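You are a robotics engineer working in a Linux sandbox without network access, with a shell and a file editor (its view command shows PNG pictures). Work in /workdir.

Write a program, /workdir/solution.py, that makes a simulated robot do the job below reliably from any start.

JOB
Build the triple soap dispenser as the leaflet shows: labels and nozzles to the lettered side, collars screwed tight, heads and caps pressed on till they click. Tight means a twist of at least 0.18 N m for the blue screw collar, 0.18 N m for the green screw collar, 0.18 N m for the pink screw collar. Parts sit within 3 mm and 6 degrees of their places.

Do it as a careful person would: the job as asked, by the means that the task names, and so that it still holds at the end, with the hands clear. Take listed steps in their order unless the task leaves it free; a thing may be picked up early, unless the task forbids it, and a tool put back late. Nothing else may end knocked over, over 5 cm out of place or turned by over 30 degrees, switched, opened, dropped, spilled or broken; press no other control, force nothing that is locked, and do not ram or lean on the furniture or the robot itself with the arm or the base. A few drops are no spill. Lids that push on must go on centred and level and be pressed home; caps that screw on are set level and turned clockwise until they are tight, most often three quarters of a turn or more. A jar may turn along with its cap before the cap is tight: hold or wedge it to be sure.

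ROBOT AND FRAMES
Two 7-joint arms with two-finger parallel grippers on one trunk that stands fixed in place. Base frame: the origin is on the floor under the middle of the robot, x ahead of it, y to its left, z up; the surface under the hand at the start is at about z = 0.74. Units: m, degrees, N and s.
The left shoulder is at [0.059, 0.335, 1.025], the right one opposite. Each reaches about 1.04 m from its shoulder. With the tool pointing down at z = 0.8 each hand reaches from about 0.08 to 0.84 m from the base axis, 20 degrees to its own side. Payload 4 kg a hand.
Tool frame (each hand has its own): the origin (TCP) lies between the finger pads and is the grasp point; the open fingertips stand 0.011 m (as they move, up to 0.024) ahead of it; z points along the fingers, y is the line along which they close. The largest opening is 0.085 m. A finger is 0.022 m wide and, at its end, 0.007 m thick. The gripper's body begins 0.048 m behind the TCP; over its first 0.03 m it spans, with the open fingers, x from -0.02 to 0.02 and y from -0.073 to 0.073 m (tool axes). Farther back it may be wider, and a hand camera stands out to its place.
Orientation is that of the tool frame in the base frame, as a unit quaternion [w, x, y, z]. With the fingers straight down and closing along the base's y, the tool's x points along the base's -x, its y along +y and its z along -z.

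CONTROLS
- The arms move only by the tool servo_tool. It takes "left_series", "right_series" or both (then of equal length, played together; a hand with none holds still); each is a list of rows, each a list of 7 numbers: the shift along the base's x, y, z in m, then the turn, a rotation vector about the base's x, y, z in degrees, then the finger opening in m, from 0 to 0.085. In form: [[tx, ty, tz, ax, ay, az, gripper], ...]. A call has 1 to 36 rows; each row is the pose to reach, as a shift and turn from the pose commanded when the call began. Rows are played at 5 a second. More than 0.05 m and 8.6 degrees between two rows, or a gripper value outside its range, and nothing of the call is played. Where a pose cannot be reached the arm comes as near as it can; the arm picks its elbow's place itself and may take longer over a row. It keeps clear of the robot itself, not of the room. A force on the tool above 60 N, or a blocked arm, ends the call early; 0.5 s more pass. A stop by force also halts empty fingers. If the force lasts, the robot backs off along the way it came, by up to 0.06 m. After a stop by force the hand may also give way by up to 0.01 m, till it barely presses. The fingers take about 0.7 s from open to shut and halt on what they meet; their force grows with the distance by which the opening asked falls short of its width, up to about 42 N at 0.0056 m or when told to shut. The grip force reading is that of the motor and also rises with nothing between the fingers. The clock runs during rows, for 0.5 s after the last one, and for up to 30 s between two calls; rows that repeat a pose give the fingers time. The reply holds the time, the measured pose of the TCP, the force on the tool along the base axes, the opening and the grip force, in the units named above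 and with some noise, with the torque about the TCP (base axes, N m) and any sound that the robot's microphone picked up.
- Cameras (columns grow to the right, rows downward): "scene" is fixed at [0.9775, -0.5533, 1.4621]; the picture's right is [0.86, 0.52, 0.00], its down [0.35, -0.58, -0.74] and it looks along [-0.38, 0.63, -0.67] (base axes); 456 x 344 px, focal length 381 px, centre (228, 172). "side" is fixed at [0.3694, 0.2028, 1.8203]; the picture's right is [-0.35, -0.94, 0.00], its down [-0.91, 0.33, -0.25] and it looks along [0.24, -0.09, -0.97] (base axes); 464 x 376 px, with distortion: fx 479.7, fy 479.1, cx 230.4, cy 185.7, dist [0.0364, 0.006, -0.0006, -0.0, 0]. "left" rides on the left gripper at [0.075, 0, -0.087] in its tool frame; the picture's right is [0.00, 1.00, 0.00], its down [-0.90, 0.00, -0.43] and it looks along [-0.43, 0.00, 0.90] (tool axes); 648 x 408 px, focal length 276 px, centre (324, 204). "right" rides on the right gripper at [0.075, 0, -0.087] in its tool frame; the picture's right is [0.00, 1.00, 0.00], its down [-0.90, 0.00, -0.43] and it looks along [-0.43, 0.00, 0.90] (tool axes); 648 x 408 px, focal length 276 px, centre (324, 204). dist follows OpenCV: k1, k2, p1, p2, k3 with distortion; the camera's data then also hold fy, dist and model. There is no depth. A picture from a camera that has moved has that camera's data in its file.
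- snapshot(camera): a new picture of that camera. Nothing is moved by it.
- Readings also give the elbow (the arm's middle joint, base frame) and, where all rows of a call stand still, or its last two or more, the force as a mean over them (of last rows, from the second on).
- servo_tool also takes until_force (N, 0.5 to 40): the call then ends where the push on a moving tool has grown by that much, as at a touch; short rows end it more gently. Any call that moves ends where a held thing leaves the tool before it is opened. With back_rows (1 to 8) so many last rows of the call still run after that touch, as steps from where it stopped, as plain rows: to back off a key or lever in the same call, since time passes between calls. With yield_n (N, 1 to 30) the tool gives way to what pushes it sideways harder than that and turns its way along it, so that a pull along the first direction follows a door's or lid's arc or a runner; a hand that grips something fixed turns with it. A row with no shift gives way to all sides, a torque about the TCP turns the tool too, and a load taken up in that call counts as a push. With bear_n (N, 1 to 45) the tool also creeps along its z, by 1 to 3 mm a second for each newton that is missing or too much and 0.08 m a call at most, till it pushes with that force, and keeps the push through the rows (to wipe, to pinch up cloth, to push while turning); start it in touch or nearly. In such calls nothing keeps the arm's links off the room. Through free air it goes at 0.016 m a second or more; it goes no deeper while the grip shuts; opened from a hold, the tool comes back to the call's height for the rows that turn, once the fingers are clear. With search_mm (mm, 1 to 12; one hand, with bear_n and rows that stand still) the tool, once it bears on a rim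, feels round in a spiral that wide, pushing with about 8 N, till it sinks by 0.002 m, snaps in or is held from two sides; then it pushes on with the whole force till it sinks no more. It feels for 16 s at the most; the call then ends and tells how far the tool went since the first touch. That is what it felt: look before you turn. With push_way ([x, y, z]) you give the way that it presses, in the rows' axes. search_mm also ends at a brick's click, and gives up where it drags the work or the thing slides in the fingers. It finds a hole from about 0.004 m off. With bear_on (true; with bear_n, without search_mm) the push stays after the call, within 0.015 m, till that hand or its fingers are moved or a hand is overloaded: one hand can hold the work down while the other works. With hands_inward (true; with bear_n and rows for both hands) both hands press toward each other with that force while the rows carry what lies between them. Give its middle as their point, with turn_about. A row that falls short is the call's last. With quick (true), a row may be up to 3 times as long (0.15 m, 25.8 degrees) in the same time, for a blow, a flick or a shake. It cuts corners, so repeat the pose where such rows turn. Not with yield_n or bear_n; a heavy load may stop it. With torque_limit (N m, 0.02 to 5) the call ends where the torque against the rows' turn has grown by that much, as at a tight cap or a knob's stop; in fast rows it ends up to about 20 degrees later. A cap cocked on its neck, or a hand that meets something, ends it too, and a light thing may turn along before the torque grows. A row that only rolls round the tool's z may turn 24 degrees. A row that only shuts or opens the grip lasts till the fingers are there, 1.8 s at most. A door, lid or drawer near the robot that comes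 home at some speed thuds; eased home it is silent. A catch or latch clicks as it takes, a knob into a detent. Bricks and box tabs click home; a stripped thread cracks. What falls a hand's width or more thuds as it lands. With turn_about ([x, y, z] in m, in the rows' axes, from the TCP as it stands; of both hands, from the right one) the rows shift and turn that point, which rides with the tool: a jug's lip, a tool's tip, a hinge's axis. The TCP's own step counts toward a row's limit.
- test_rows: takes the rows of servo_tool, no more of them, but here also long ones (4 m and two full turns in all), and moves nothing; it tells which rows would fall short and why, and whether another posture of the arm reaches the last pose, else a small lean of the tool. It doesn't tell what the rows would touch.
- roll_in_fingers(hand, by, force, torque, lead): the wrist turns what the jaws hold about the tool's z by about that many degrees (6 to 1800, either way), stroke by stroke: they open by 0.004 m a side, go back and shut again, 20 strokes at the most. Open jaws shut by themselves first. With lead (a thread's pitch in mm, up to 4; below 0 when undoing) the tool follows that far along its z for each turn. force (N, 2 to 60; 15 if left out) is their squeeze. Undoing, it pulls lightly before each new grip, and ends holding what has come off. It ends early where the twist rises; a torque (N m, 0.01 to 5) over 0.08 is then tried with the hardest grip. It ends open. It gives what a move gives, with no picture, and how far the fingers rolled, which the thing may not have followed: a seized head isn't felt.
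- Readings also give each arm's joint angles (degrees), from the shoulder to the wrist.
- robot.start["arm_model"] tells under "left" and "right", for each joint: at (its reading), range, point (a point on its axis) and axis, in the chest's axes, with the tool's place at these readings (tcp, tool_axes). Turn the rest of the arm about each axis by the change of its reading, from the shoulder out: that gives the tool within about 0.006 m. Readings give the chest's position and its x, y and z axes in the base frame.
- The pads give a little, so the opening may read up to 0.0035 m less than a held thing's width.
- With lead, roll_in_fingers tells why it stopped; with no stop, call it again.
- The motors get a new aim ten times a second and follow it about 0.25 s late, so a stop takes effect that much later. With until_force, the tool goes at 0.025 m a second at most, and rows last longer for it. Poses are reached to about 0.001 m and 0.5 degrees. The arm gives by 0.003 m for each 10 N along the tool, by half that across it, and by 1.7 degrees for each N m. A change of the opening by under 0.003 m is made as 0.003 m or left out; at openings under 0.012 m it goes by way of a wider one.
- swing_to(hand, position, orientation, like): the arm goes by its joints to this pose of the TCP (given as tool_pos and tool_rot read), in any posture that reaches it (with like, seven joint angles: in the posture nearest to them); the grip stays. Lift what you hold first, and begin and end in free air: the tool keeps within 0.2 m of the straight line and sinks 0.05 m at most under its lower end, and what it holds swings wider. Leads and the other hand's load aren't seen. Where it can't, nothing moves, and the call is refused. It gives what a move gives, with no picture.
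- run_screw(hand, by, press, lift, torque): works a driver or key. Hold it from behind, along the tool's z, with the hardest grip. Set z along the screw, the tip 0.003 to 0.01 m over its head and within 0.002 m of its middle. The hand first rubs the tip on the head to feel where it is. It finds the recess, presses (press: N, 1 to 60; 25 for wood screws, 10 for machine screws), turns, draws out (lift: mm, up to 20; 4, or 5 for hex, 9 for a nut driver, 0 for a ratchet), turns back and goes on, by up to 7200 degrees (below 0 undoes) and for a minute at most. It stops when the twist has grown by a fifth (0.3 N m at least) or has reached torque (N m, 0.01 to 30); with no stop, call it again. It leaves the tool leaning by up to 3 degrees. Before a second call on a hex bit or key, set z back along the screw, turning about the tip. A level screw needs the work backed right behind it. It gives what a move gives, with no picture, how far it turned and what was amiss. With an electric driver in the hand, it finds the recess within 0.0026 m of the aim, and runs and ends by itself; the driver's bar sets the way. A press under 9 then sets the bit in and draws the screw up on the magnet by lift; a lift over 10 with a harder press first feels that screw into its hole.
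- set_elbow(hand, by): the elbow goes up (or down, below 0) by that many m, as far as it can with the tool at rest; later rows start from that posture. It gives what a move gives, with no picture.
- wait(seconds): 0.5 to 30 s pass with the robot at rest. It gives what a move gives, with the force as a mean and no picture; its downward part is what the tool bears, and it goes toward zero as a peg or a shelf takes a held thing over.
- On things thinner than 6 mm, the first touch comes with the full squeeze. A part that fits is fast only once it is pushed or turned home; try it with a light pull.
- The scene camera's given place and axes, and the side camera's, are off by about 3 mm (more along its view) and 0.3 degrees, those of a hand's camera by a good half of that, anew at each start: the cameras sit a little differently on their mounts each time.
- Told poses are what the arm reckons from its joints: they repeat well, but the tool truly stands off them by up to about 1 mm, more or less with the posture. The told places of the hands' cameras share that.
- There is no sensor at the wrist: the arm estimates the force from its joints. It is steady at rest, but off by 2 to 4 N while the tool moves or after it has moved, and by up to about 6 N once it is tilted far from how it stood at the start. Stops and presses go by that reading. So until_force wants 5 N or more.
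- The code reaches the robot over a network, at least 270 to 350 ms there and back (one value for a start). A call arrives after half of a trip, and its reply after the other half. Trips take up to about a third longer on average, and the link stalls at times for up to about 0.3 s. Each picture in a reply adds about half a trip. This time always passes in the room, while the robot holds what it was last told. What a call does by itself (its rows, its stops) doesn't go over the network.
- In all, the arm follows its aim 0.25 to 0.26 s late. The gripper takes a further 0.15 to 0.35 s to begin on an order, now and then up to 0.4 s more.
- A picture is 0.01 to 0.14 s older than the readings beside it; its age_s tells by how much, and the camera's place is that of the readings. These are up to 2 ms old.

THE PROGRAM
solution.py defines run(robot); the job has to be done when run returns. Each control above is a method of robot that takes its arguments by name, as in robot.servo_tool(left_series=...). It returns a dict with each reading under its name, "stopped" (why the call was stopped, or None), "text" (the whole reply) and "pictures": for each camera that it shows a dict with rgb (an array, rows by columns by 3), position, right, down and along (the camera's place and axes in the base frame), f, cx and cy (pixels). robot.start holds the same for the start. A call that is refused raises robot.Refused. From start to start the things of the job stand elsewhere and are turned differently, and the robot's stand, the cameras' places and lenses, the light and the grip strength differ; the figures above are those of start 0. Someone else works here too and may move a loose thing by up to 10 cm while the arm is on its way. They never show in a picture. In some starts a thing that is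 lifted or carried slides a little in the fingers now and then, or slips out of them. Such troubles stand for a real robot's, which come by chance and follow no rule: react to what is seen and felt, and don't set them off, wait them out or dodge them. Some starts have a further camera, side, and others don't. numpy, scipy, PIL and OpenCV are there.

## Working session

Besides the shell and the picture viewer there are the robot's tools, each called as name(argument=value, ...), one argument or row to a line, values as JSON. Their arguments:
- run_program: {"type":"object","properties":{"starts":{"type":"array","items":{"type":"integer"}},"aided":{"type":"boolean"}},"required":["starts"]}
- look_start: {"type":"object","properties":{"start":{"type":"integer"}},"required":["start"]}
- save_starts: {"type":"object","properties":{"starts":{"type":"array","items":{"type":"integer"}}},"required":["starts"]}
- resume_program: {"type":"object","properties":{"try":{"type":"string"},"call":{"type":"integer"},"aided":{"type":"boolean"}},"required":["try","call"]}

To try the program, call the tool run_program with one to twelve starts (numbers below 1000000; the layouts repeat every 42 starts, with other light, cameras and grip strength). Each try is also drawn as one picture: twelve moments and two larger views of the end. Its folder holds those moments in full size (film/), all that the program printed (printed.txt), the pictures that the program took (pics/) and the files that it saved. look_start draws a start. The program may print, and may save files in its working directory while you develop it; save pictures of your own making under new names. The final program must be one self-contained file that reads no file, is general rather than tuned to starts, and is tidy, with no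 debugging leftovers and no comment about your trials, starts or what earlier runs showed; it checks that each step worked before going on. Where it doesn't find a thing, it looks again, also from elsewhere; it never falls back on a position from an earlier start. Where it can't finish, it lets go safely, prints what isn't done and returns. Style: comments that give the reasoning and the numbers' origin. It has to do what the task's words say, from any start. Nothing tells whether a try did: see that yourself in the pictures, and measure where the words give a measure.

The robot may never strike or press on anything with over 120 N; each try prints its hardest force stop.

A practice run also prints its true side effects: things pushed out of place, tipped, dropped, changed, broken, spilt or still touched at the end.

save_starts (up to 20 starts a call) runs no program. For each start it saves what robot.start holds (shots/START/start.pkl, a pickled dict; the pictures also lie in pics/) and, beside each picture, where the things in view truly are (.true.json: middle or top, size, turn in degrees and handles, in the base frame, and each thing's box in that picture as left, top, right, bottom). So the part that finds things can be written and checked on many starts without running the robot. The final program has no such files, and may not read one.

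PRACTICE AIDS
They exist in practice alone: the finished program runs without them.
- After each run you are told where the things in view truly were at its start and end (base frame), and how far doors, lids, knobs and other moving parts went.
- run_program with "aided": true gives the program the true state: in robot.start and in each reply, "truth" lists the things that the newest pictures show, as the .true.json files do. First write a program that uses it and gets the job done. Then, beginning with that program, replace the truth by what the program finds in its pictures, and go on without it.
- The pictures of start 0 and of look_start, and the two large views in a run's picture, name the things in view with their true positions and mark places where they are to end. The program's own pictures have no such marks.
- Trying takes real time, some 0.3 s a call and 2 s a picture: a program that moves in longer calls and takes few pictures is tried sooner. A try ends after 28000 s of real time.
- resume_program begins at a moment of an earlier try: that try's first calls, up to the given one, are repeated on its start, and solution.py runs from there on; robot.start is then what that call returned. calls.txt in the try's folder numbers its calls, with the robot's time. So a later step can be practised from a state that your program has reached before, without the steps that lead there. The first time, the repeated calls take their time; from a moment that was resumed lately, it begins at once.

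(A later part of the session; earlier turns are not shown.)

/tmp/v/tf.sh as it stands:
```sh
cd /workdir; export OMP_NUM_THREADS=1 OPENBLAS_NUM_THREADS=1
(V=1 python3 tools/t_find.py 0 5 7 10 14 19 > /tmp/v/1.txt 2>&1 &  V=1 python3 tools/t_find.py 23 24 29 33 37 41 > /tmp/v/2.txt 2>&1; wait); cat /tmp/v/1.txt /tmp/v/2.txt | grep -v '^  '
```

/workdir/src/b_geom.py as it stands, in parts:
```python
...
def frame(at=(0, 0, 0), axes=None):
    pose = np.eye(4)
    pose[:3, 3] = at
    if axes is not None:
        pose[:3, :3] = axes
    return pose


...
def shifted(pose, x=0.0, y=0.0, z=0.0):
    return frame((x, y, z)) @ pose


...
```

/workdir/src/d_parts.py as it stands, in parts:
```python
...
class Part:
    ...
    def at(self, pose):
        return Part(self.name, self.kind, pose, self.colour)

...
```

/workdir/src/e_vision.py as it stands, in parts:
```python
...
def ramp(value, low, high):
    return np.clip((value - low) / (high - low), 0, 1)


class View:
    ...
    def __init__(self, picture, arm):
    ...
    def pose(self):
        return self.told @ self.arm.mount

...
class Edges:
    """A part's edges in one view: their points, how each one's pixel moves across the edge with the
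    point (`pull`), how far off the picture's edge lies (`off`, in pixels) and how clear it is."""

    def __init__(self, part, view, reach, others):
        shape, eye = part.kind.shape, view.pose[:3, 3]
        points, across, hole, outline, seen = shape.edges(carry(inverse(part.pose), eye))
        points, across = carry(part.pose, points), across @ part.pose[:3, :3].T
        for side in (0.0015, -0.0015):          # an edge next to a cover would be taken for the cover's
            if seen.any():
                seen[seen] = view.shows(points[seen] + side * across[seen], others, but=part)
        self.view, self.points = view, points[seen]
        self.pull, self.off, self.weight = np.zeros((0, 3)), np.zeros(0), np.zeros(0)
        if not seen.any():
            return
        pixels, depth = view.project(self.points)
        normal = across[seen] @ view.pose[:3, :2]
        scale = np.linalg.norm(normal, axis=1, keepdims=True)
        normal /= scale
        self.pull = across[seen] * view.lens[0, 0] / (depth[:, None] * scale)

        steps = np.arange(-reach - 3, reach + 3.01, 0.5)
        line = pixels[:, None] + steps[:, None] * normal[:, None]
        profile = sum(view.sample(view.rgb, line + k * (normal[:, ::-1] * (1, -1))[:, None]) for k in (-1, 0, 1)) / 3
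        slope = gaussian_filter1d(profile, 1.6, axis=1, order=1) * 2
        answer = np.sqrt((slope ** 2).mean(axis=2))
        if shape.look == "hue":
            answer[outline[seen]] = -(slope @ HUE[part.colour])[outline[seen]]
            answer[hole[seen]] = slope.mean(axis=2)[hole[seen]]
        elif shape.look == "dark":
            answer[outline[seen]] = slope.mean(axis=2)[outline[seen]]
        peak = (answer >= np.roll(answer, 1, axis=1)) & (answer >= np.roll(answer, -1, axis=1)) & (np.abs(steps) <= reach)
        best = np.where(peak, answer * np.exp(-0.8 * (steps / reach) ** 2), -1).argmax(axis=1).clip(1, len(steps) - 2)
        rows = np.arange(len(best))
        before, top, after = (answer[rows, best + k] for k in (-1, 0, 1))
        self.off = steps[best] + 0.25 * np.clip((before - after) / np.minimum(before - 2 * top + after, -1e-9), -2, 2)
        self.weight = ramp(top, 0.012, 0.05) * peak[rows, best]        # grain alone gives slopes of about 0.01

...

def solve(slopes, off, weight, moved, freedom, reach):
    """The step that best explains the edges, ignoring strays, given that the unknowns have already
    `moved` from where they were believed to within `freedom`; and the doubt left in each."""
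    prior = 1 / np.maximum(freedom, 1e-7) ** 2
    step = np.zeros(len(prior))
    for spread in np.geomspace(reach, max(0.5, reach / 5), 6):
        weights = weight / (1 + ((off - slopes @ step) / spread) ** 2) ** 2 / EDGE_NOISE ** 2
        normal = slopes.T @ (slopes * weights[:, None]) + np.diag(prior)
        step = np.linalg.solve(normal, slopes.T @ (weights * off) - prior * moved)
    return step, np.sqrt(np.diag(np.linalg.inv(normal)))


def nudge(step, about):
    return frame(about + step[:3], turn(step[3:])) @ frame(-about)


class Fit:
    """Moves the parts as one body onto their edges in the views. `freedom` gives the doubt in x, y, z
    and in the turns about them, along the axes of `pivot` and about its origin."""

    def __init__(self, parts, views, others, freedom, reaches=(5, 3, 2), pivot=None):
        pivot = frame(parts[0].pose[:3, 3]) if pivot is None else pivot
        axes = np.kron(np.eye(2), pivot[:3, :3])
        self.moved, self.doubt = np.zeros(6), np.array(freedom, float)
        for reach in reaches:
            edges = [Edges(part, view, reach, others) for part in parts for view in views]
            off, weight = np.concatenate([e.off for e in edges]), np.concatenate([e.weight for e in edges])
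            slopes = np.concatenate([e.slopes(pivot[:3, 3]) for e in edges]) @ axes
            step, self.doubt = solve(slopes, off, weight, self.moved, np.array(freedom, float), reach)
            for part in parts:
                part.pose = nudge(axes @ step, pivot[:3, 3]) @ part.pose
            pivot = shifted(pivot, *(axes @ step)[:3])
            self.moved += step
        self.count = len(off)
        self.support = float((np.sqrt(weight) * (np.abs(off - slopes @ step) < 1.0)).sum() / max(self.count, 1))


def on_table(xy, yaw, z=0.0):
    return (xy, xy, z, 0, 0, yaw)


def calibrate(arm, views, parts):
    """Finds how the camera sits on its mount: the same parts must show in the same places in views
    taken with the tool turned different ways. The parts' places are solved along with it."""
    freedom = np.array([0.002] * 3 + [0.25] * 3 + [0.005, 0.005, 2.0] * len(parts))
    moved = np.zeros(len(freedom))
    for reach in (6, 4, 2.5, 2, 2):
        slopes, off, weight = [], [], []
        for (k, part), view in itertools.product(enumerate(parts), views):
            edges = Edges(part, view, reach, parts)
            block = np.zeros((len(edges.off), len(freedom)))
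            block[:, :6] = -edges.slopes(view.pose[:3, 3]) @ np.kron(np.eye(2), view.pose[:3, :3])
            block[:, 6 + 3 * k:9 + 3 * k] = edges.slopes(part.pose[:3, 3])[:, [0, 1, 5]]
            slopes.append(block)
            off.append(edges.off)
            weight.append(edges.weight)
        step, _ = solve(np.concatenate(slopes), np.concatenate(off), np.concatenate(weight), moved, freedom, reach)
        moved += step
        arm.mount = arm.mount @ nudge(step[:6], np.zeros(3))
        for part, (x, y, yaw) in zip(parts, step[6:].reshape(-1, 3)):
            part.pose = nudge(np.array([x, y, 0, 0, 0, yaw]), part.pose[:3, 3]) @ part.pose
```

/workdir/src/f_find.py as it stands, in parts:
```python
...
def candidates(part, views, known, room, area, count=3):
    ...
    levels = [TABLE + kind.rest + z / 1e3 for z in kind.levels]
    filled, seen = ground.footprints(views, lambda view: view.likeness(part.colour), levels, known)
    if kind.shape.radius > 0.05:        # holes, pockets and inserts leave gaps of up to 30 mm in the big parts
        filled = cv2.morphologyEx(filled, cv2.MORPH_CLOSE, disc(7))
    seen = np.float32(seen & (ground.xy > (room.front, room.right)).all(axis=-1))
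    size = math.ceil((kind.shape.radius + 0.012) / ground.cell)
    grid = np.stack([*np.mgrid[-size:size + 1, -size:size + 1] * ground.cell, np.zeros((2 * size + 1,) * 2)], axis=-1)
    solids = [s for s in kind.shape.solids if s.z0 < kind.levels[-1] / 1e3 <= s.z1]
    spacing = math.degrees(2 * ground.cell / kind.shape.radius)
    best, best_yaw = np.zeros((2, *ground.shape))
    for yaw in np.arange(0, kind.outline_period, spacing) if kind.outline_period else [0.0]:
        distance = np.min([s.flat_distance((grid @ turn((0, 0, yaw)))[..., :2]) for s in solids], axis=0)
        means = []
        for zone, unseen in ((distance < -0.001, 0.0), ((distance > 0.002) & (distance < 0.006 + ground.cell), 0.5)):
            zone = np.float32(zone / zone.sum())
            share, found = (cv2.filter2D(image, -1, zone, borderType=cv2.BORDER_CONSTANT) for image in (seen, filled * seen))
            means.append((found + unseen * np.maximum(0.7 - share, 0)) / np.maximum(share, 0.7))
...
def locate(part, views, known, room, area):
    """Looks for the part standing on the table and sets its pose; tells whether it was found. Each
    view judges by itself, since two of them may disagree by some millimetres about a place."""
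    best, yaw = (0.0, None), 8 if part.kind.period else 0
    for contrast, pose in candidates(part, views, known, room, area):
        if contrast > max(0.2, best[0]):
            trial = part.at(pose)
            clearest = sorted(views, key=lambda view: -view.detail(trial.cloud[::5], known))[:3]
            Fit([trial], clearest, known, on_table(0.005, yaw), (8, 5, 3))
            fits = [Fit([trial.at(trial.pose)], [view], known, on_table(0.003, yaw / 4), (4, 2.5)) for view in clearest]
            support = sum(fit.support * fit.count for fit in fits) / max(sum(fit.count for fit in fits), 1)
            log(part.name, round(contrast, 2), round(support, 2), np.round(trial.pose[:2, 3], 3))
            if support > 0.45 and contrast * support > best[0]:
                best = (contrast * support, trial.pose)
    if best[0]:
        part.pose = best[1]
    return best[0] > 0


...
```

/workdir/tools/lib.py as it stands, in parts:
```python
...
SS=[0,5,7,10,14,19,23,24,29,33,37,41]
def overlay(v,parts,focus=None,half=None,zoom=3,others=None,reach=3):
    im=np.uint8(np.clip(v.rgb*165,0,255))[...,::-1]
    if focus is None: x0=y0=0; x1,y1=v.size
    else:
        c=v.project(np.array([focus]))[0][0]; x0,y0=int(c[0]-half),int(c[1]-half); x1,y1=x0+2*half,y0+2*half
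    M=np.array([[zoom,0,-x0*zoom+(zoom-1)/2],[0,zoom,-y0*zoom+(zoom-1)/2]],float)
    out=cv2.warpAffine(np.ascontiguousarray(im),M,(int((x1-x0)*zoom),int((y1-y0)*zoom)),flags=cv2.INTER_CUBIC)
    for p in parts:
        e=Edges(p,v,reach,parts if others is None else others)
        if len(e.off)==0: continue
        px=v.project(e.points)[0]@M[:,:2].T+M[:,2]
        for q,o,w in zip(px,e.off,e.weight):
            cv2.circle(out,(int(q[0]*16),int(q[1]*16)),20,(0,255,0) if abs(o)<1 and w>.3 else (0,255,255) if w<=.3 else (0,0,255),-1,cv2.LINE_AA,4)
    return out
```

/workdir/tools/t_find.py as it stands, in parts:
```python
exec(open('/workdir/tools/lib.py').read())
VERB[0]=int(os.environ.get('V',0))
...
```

View /tmp/v/a.png

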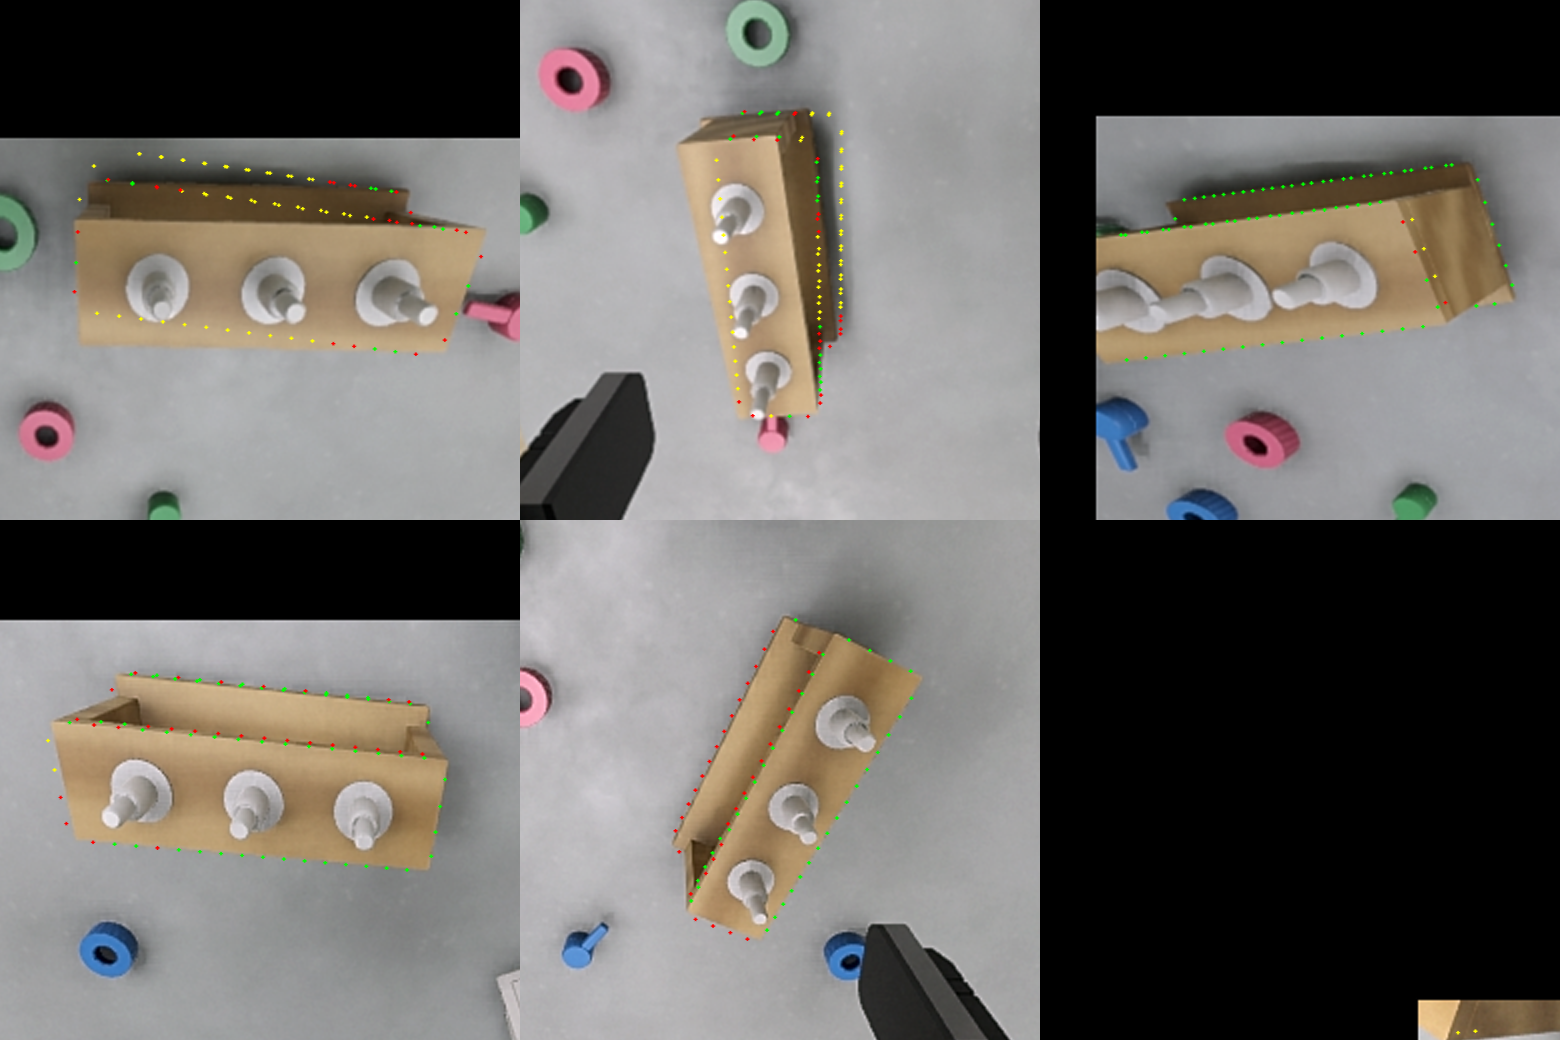

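```bash
cd /workdir && export OMP_NUM_THREADS=1 OPENBLAS_NUM_THREADS=1 && df -h /workdir | tail -1 && ls runs/018_start0 runs/018_start0/pics | head -20 && cat runs/018_start0/pics/*_left.json | head -c 600; python3 - <<'E'
s=open('src/e_vision.py').read()
s=s.replace('''    point (`pull`), how far off the picture's edge lies (`off`, in pixels) and how clear it is."""''','''    point (`pull`), how far off the picture's edge lies (`off`, in pixels) and how clear it is.
    They are sought `reach` m to either side, and 2 pixels at least."""''')
s=s.replace('''        self.pull, self.off, self.weight = np.zeros((0, 3)), np.zeros(0), np.zeros(0)
''','''        self.pull, self.off, self.weight, self.reach = np.zeros((0, 3)), np.zeros(0), np.zeros(0), np.zeros(0)
''')
s=s.replace('''        steps = np.arange(-reach - 3''','''        reach = max(2, round(reach * view.lens[0, 0] / np.median(depth)))
        steps = np.arange(-reach - 3''')
s=s.replace('''        self.weight = ramp(top''','''        self.reach = np.full(len(rows), reach)
        self.weight = ramp(top''')
s=s.replace('''def solve(slopes, off, weight, moved, freedom, reach):
    """The step that best explains the edges, ignoring strays, given that the unknowns have already
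    `moved` from where they were believed to within `freedom`; and the doubt left in each."""
''','''def solve(edges, slopes, moved, freedom):
    """The step that best explains the edges, ignoring strays, given that the unknowns have already
    `moved` from where they were believed to within `freedom`; the doubt left in each; and the share
    of the edge points that then lie within a pixel of a clear edge."""
    off, weight, reach = (np.concatenate([getattr(e, name) for e in edges]) for name in ("off", "weight", "reach"))
''')
s=s.replace("    for spread in np.geomspace(reach, max(0.5, reach / 5), 6):\n","    for narrowing in np.geomspace(1, 4, 6):\n").replace("(off - slopes @ step) / spread)","(off - slopes @ step) * narrowing / reach)")
s=s.replace("    return step, np.sqrt(np.diag(np.linalg.inv(normal)))","""    support = (np.sqrt(weight) * (np.abs(off - slopes @ step) < 1.0)).sum() / max(len(off), 1)
    return step, np.sqrt(np.diag(np.linalg.inv(normal))), float(support)""")
a=s.index("    def __init__(self, parts, views, others, freedom, reaches"); b=s.index("def on_table")
s=s[:a]+'''    def __init__(self, parts, views, others, freedom, reach, pivot=None):
        pivot = frame(parts[0].pose[:3, 3]) if pivot is None else pivot
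        axes = np.kron(np.eye(2), pivot[:3, :3])
        self.moved = np.zeros(6)
        for within in narrowing_from(reach):
            edges = [Edges(part, view, within, others) for part in parts for view in views]
            slopes = np.concatenate([e.slopes(pivot[:3, 3]) for e in edges]) @ axes
            step, self.doubt, self.support = solve(edges, slopes, self.moved, np.array(freedom, float))
            for part in parts:
                part.pose = nudge(axes @ step, pivot[:3, 3]) @ part.pose
            pivot = shifted(pivot, *(axes @ step)[:3])
            self.moved += step
        self.count = len(slopes)


'''+s[b:]
s=s.replace('''class Fit:''','''def narrowing_from(reach):
    return [reach / 2 ** k for k in range(5) if reach / 2 ** k > 0.0012] + [0.0, 0.0]


class Fit:''')
a=s.index("def calibrate")
s=s[:a]+'''def calibrate(arm, views, parts):
    """Finds how the camera sits on its mount: the same parts must show in the same places in views
    taken with the tool turned different ways. The parts' places are solved along with it."""
    parts = [part.at(part.pose) for part in parts]
    freedom = np.array([0.002] * 3 + [0.25] * 3 + [0.003, 0.003, 2.0] * len(parts))
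    moved = np.zeros(len(freedom))
    for within in narrowing_from(0.006):
        edges, slopes = [], []
        for (k, part), view in itertools.product(enumerate(parts), views):
            edges.append(Edges(part, view, within, parts))
            slopes.append(np.zeros((len(edges[-1].off), len(freedom))))
            slopes[-1][:, :6] = -edges[-1].slopes(view.pose[:3, 3]) @ np.kron(np.eye(2), view.pose[:3, :3])
            slopes[-1][:, 6 + 3 * k:9 + 3 * k] = edges[-1].slopes(part.pose[:3, 3])[:, [0, 1, 5]]
        step = solve(edges, np.concatenate(slopes), moved, freedom)[0]
        moved += step
        arm.mount = arm.mount @ nudge(step[:6], np.zeros(3))
        for part, (x, y, yaw) in zip(parts, step[6:].reshape(-1, 3)):
            part.pose = nudge(np.array([x, y, 0, 0, 0, yaw]), part.pose[:3, 3]) @ part.pose
'''
open('src/e_vision.py','w').write(s)
s=open('src/f_find.py').read()
s=s.replace("spacing = math.degrees(2 * ground.cell / kind.shape.radius)","spacing = math.degrees(0.005 / kind.shape.radius)")
s=s.replace("on_table(0.005, yaw), (8, 5, 3))","on_table(0.005, yaw), 0.006 + trial.kind.shape.radius / 20)").replace("on_table(0.003, yaw / 4), (4, 2.5))","on_table(0.003, yaw / 4), 0.004)")
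open('src/f_find.py','w').write(s)
s=open('tools/lib.py').read().replace("others=None,reach=3)","others=None,reach=0.002)")
open('tools/lib.py','w').write(s)
E
bash /tmp/v/tf.sh;  cat /tmp/v/1.txt /tmp/v/2.txt | grep -hE '^ +(stand|yoke|rack) 0|^[0-9]' | awk '/^[0-9]/{print "<-" $1; next}{printf "%s %s %s | ", $1,$2,$3}'
```

```text
/dev/vda        252G  2.3G   79G   3% /
runs/018_start0:
calls.txt
film
film.png
pics
printed.txt
solution.py
survey.pkl

runs/018_start0/pics:
000_left.json
000_left.png
000_right.json
000_right.png
000_scene.json
000_scene.png
000_side.json
000_side.png
004_left.json
004_left.png
{"position": [0.41, 0.2453, 1.123], "right": [0.0014, 1.0, 0.0018], "down": [0.9024, -0.0021, 0.431], "along": [0.431, 0.001, -0.9024], "f": 276.4, "cx": 324.0, "cy": 204.0, "age_s": 0.119}{"position": [0.5591, 0.3526, 1.0901], "right": [-0.748, 0.6637, 0.0029], "down": [0.5282, 0.5926, 0.6082], "along": [0.4019, 0.4565, -0.7938], "f": 276.4, "cx": 324.0, "cy": 204.0, "age_s": 0.122}{"position": [0.5341, 0.1076, 1.089], "right": [-0.3547, 0.935, -0.0011], "down": [0.7389, 0.2811, 0.6123], "along": [0.5728, 0.2164, -0.7906], "f": 276.4, "cx": 324.0, "cy": 204.0, "age_s": 0.14}{"position": [0.520 0.435 -0.615 5750 2.0 1.6? 1.1? 0.8 1.2 1.5 1.6 0.6 0.5 1.9 BAD green head 0.6/-7 0.5 2.1 1.3 11.4
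5 0.335 -0.61 6491 2.2? 0.8 1.2 2.0 3.0? 2.9 1.2 2.3 2.1 2.2 3.2 1.3 3.2 3.1 10.8
7 0.385 -0.7 5370 1.0 1.0? 1.3? 0.4 1.6? 1.5 1.7 1.9 1.4 1.3 1.7 0.9 1.0 0.9 11.4
10 0.285 -0.7 9826 1.9? 4.0? 1.7 2.6 1.5 0.9 2.2 2.3 2.2 3.1 3.4 2.0 1.5 0.9 11.4
14 0.435 -0.655 4979 MISSING blue collar 2.6? 2.7? 3.2? 0.2 1.7 2.4 1.5 2.6 0.6 3.6 0.9 2.0 1.8 11.1
19 0.38 -0.7 7159 3.0? 3.2? 3.5? 3.2 1.3? BAD yoke 4.0/-0 2.9 2.6 2.2 1.9 2.4 1.9 BAD cap0 4.6/0 0.9 11.5
23 0.235 -0.61 8157 1.3 BAD green bottle 1.2/11 1.4? 3.8 0.4? 2.6 BAD blue collar 5.1/0 3.6 1.4 1.9 BAD green head 4.5/-2 BAD pink head 4.4/-1 1.9 2.6 11.6
24 0.335 -0.7 7770 1.5? 2.8 1.4 0.9 1.4 2.5 2.0 2.0 1.7 1.3 0.9 2.3 1.3 1.8 11.1
29 0.385 -0.7 6535 0.4 0.7? 0.6? 1.5 2.6 0.7 2.0 0.6 0.4 2.2 2.1 1.6 0.6 0.4 10.9
33 0.435 -0.7 4419 BAD blue bottle 2.4/6 BAD green bottle 4.0/-0 2.3 2.7 1.7 2.1 3.1 2.4 1.9 1.7 2.6 3.2 2.5 0.8 11.3
37 0.235 -0.7 10043 2.2? 2.9 1.2 2.1 1.2 1.9 1.3 1.8 1.1 0.9 0.8 1.6 2.0 1.6 11.7
41 0.285 -0.7 8950 0.9? 1.6? 1.2 1.9 0.1 0.8 1.9 1.2 0.7 1.1 1.4 1.6 1.1 0.9 11.7
rack 0.77 0.68 | stand 0.62 0.76 | stand 0.49 0.48 | yoke 0.62 0.9 | <-0
rack 0.81 0.58 | rack 0.5 0.35 | stand 0.59 0.7 | yoke 0.62 0.76 | <-5
rack 0.86 0.81 | stand 0.53 0.79 | yoke 0.63 0.83 | <-7
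rack 0.76 0.78 | stand 0.5 0.94 | yoke 0.54 0.71 | yoke 0.41 0.42 | <-10
rack 0.83 0.73 | stand 0.65 0.84 | yoke 0.61 0.92 | <-14
rack 0.65 0.89 | stand 0.55 0.8 | yoke 0.63 0.89 | <-19
rack 0.67 0.69 | stand 0.55 0.87 | yoke 0.56 0.7 | yoke 0.44 0.42 | <-23
rack 0.71 0.78 | stand 0.6 0.8 | yoke 0.6 0.76 | <-24
rack 0.69 0.86 | stand 0.52 0.82 | yoke 0.71 0.91 | <-29
rack 0.7 0.83 | stand 0.48 0.88 | yoke 0.72 0.88 | <-33
rack 0.63 0.69 | stand 0.4 0.83 | stand 0.35 0.16 | yoke 0.59 0.66 | yoke 0.4 0.28 | <-37
rack 0.76 0.6 | stand 0.38 0.81 | stand 0.32 0.49 | yoke 0.48 0.74 | yoke 0.36 0.45 | <-41
```

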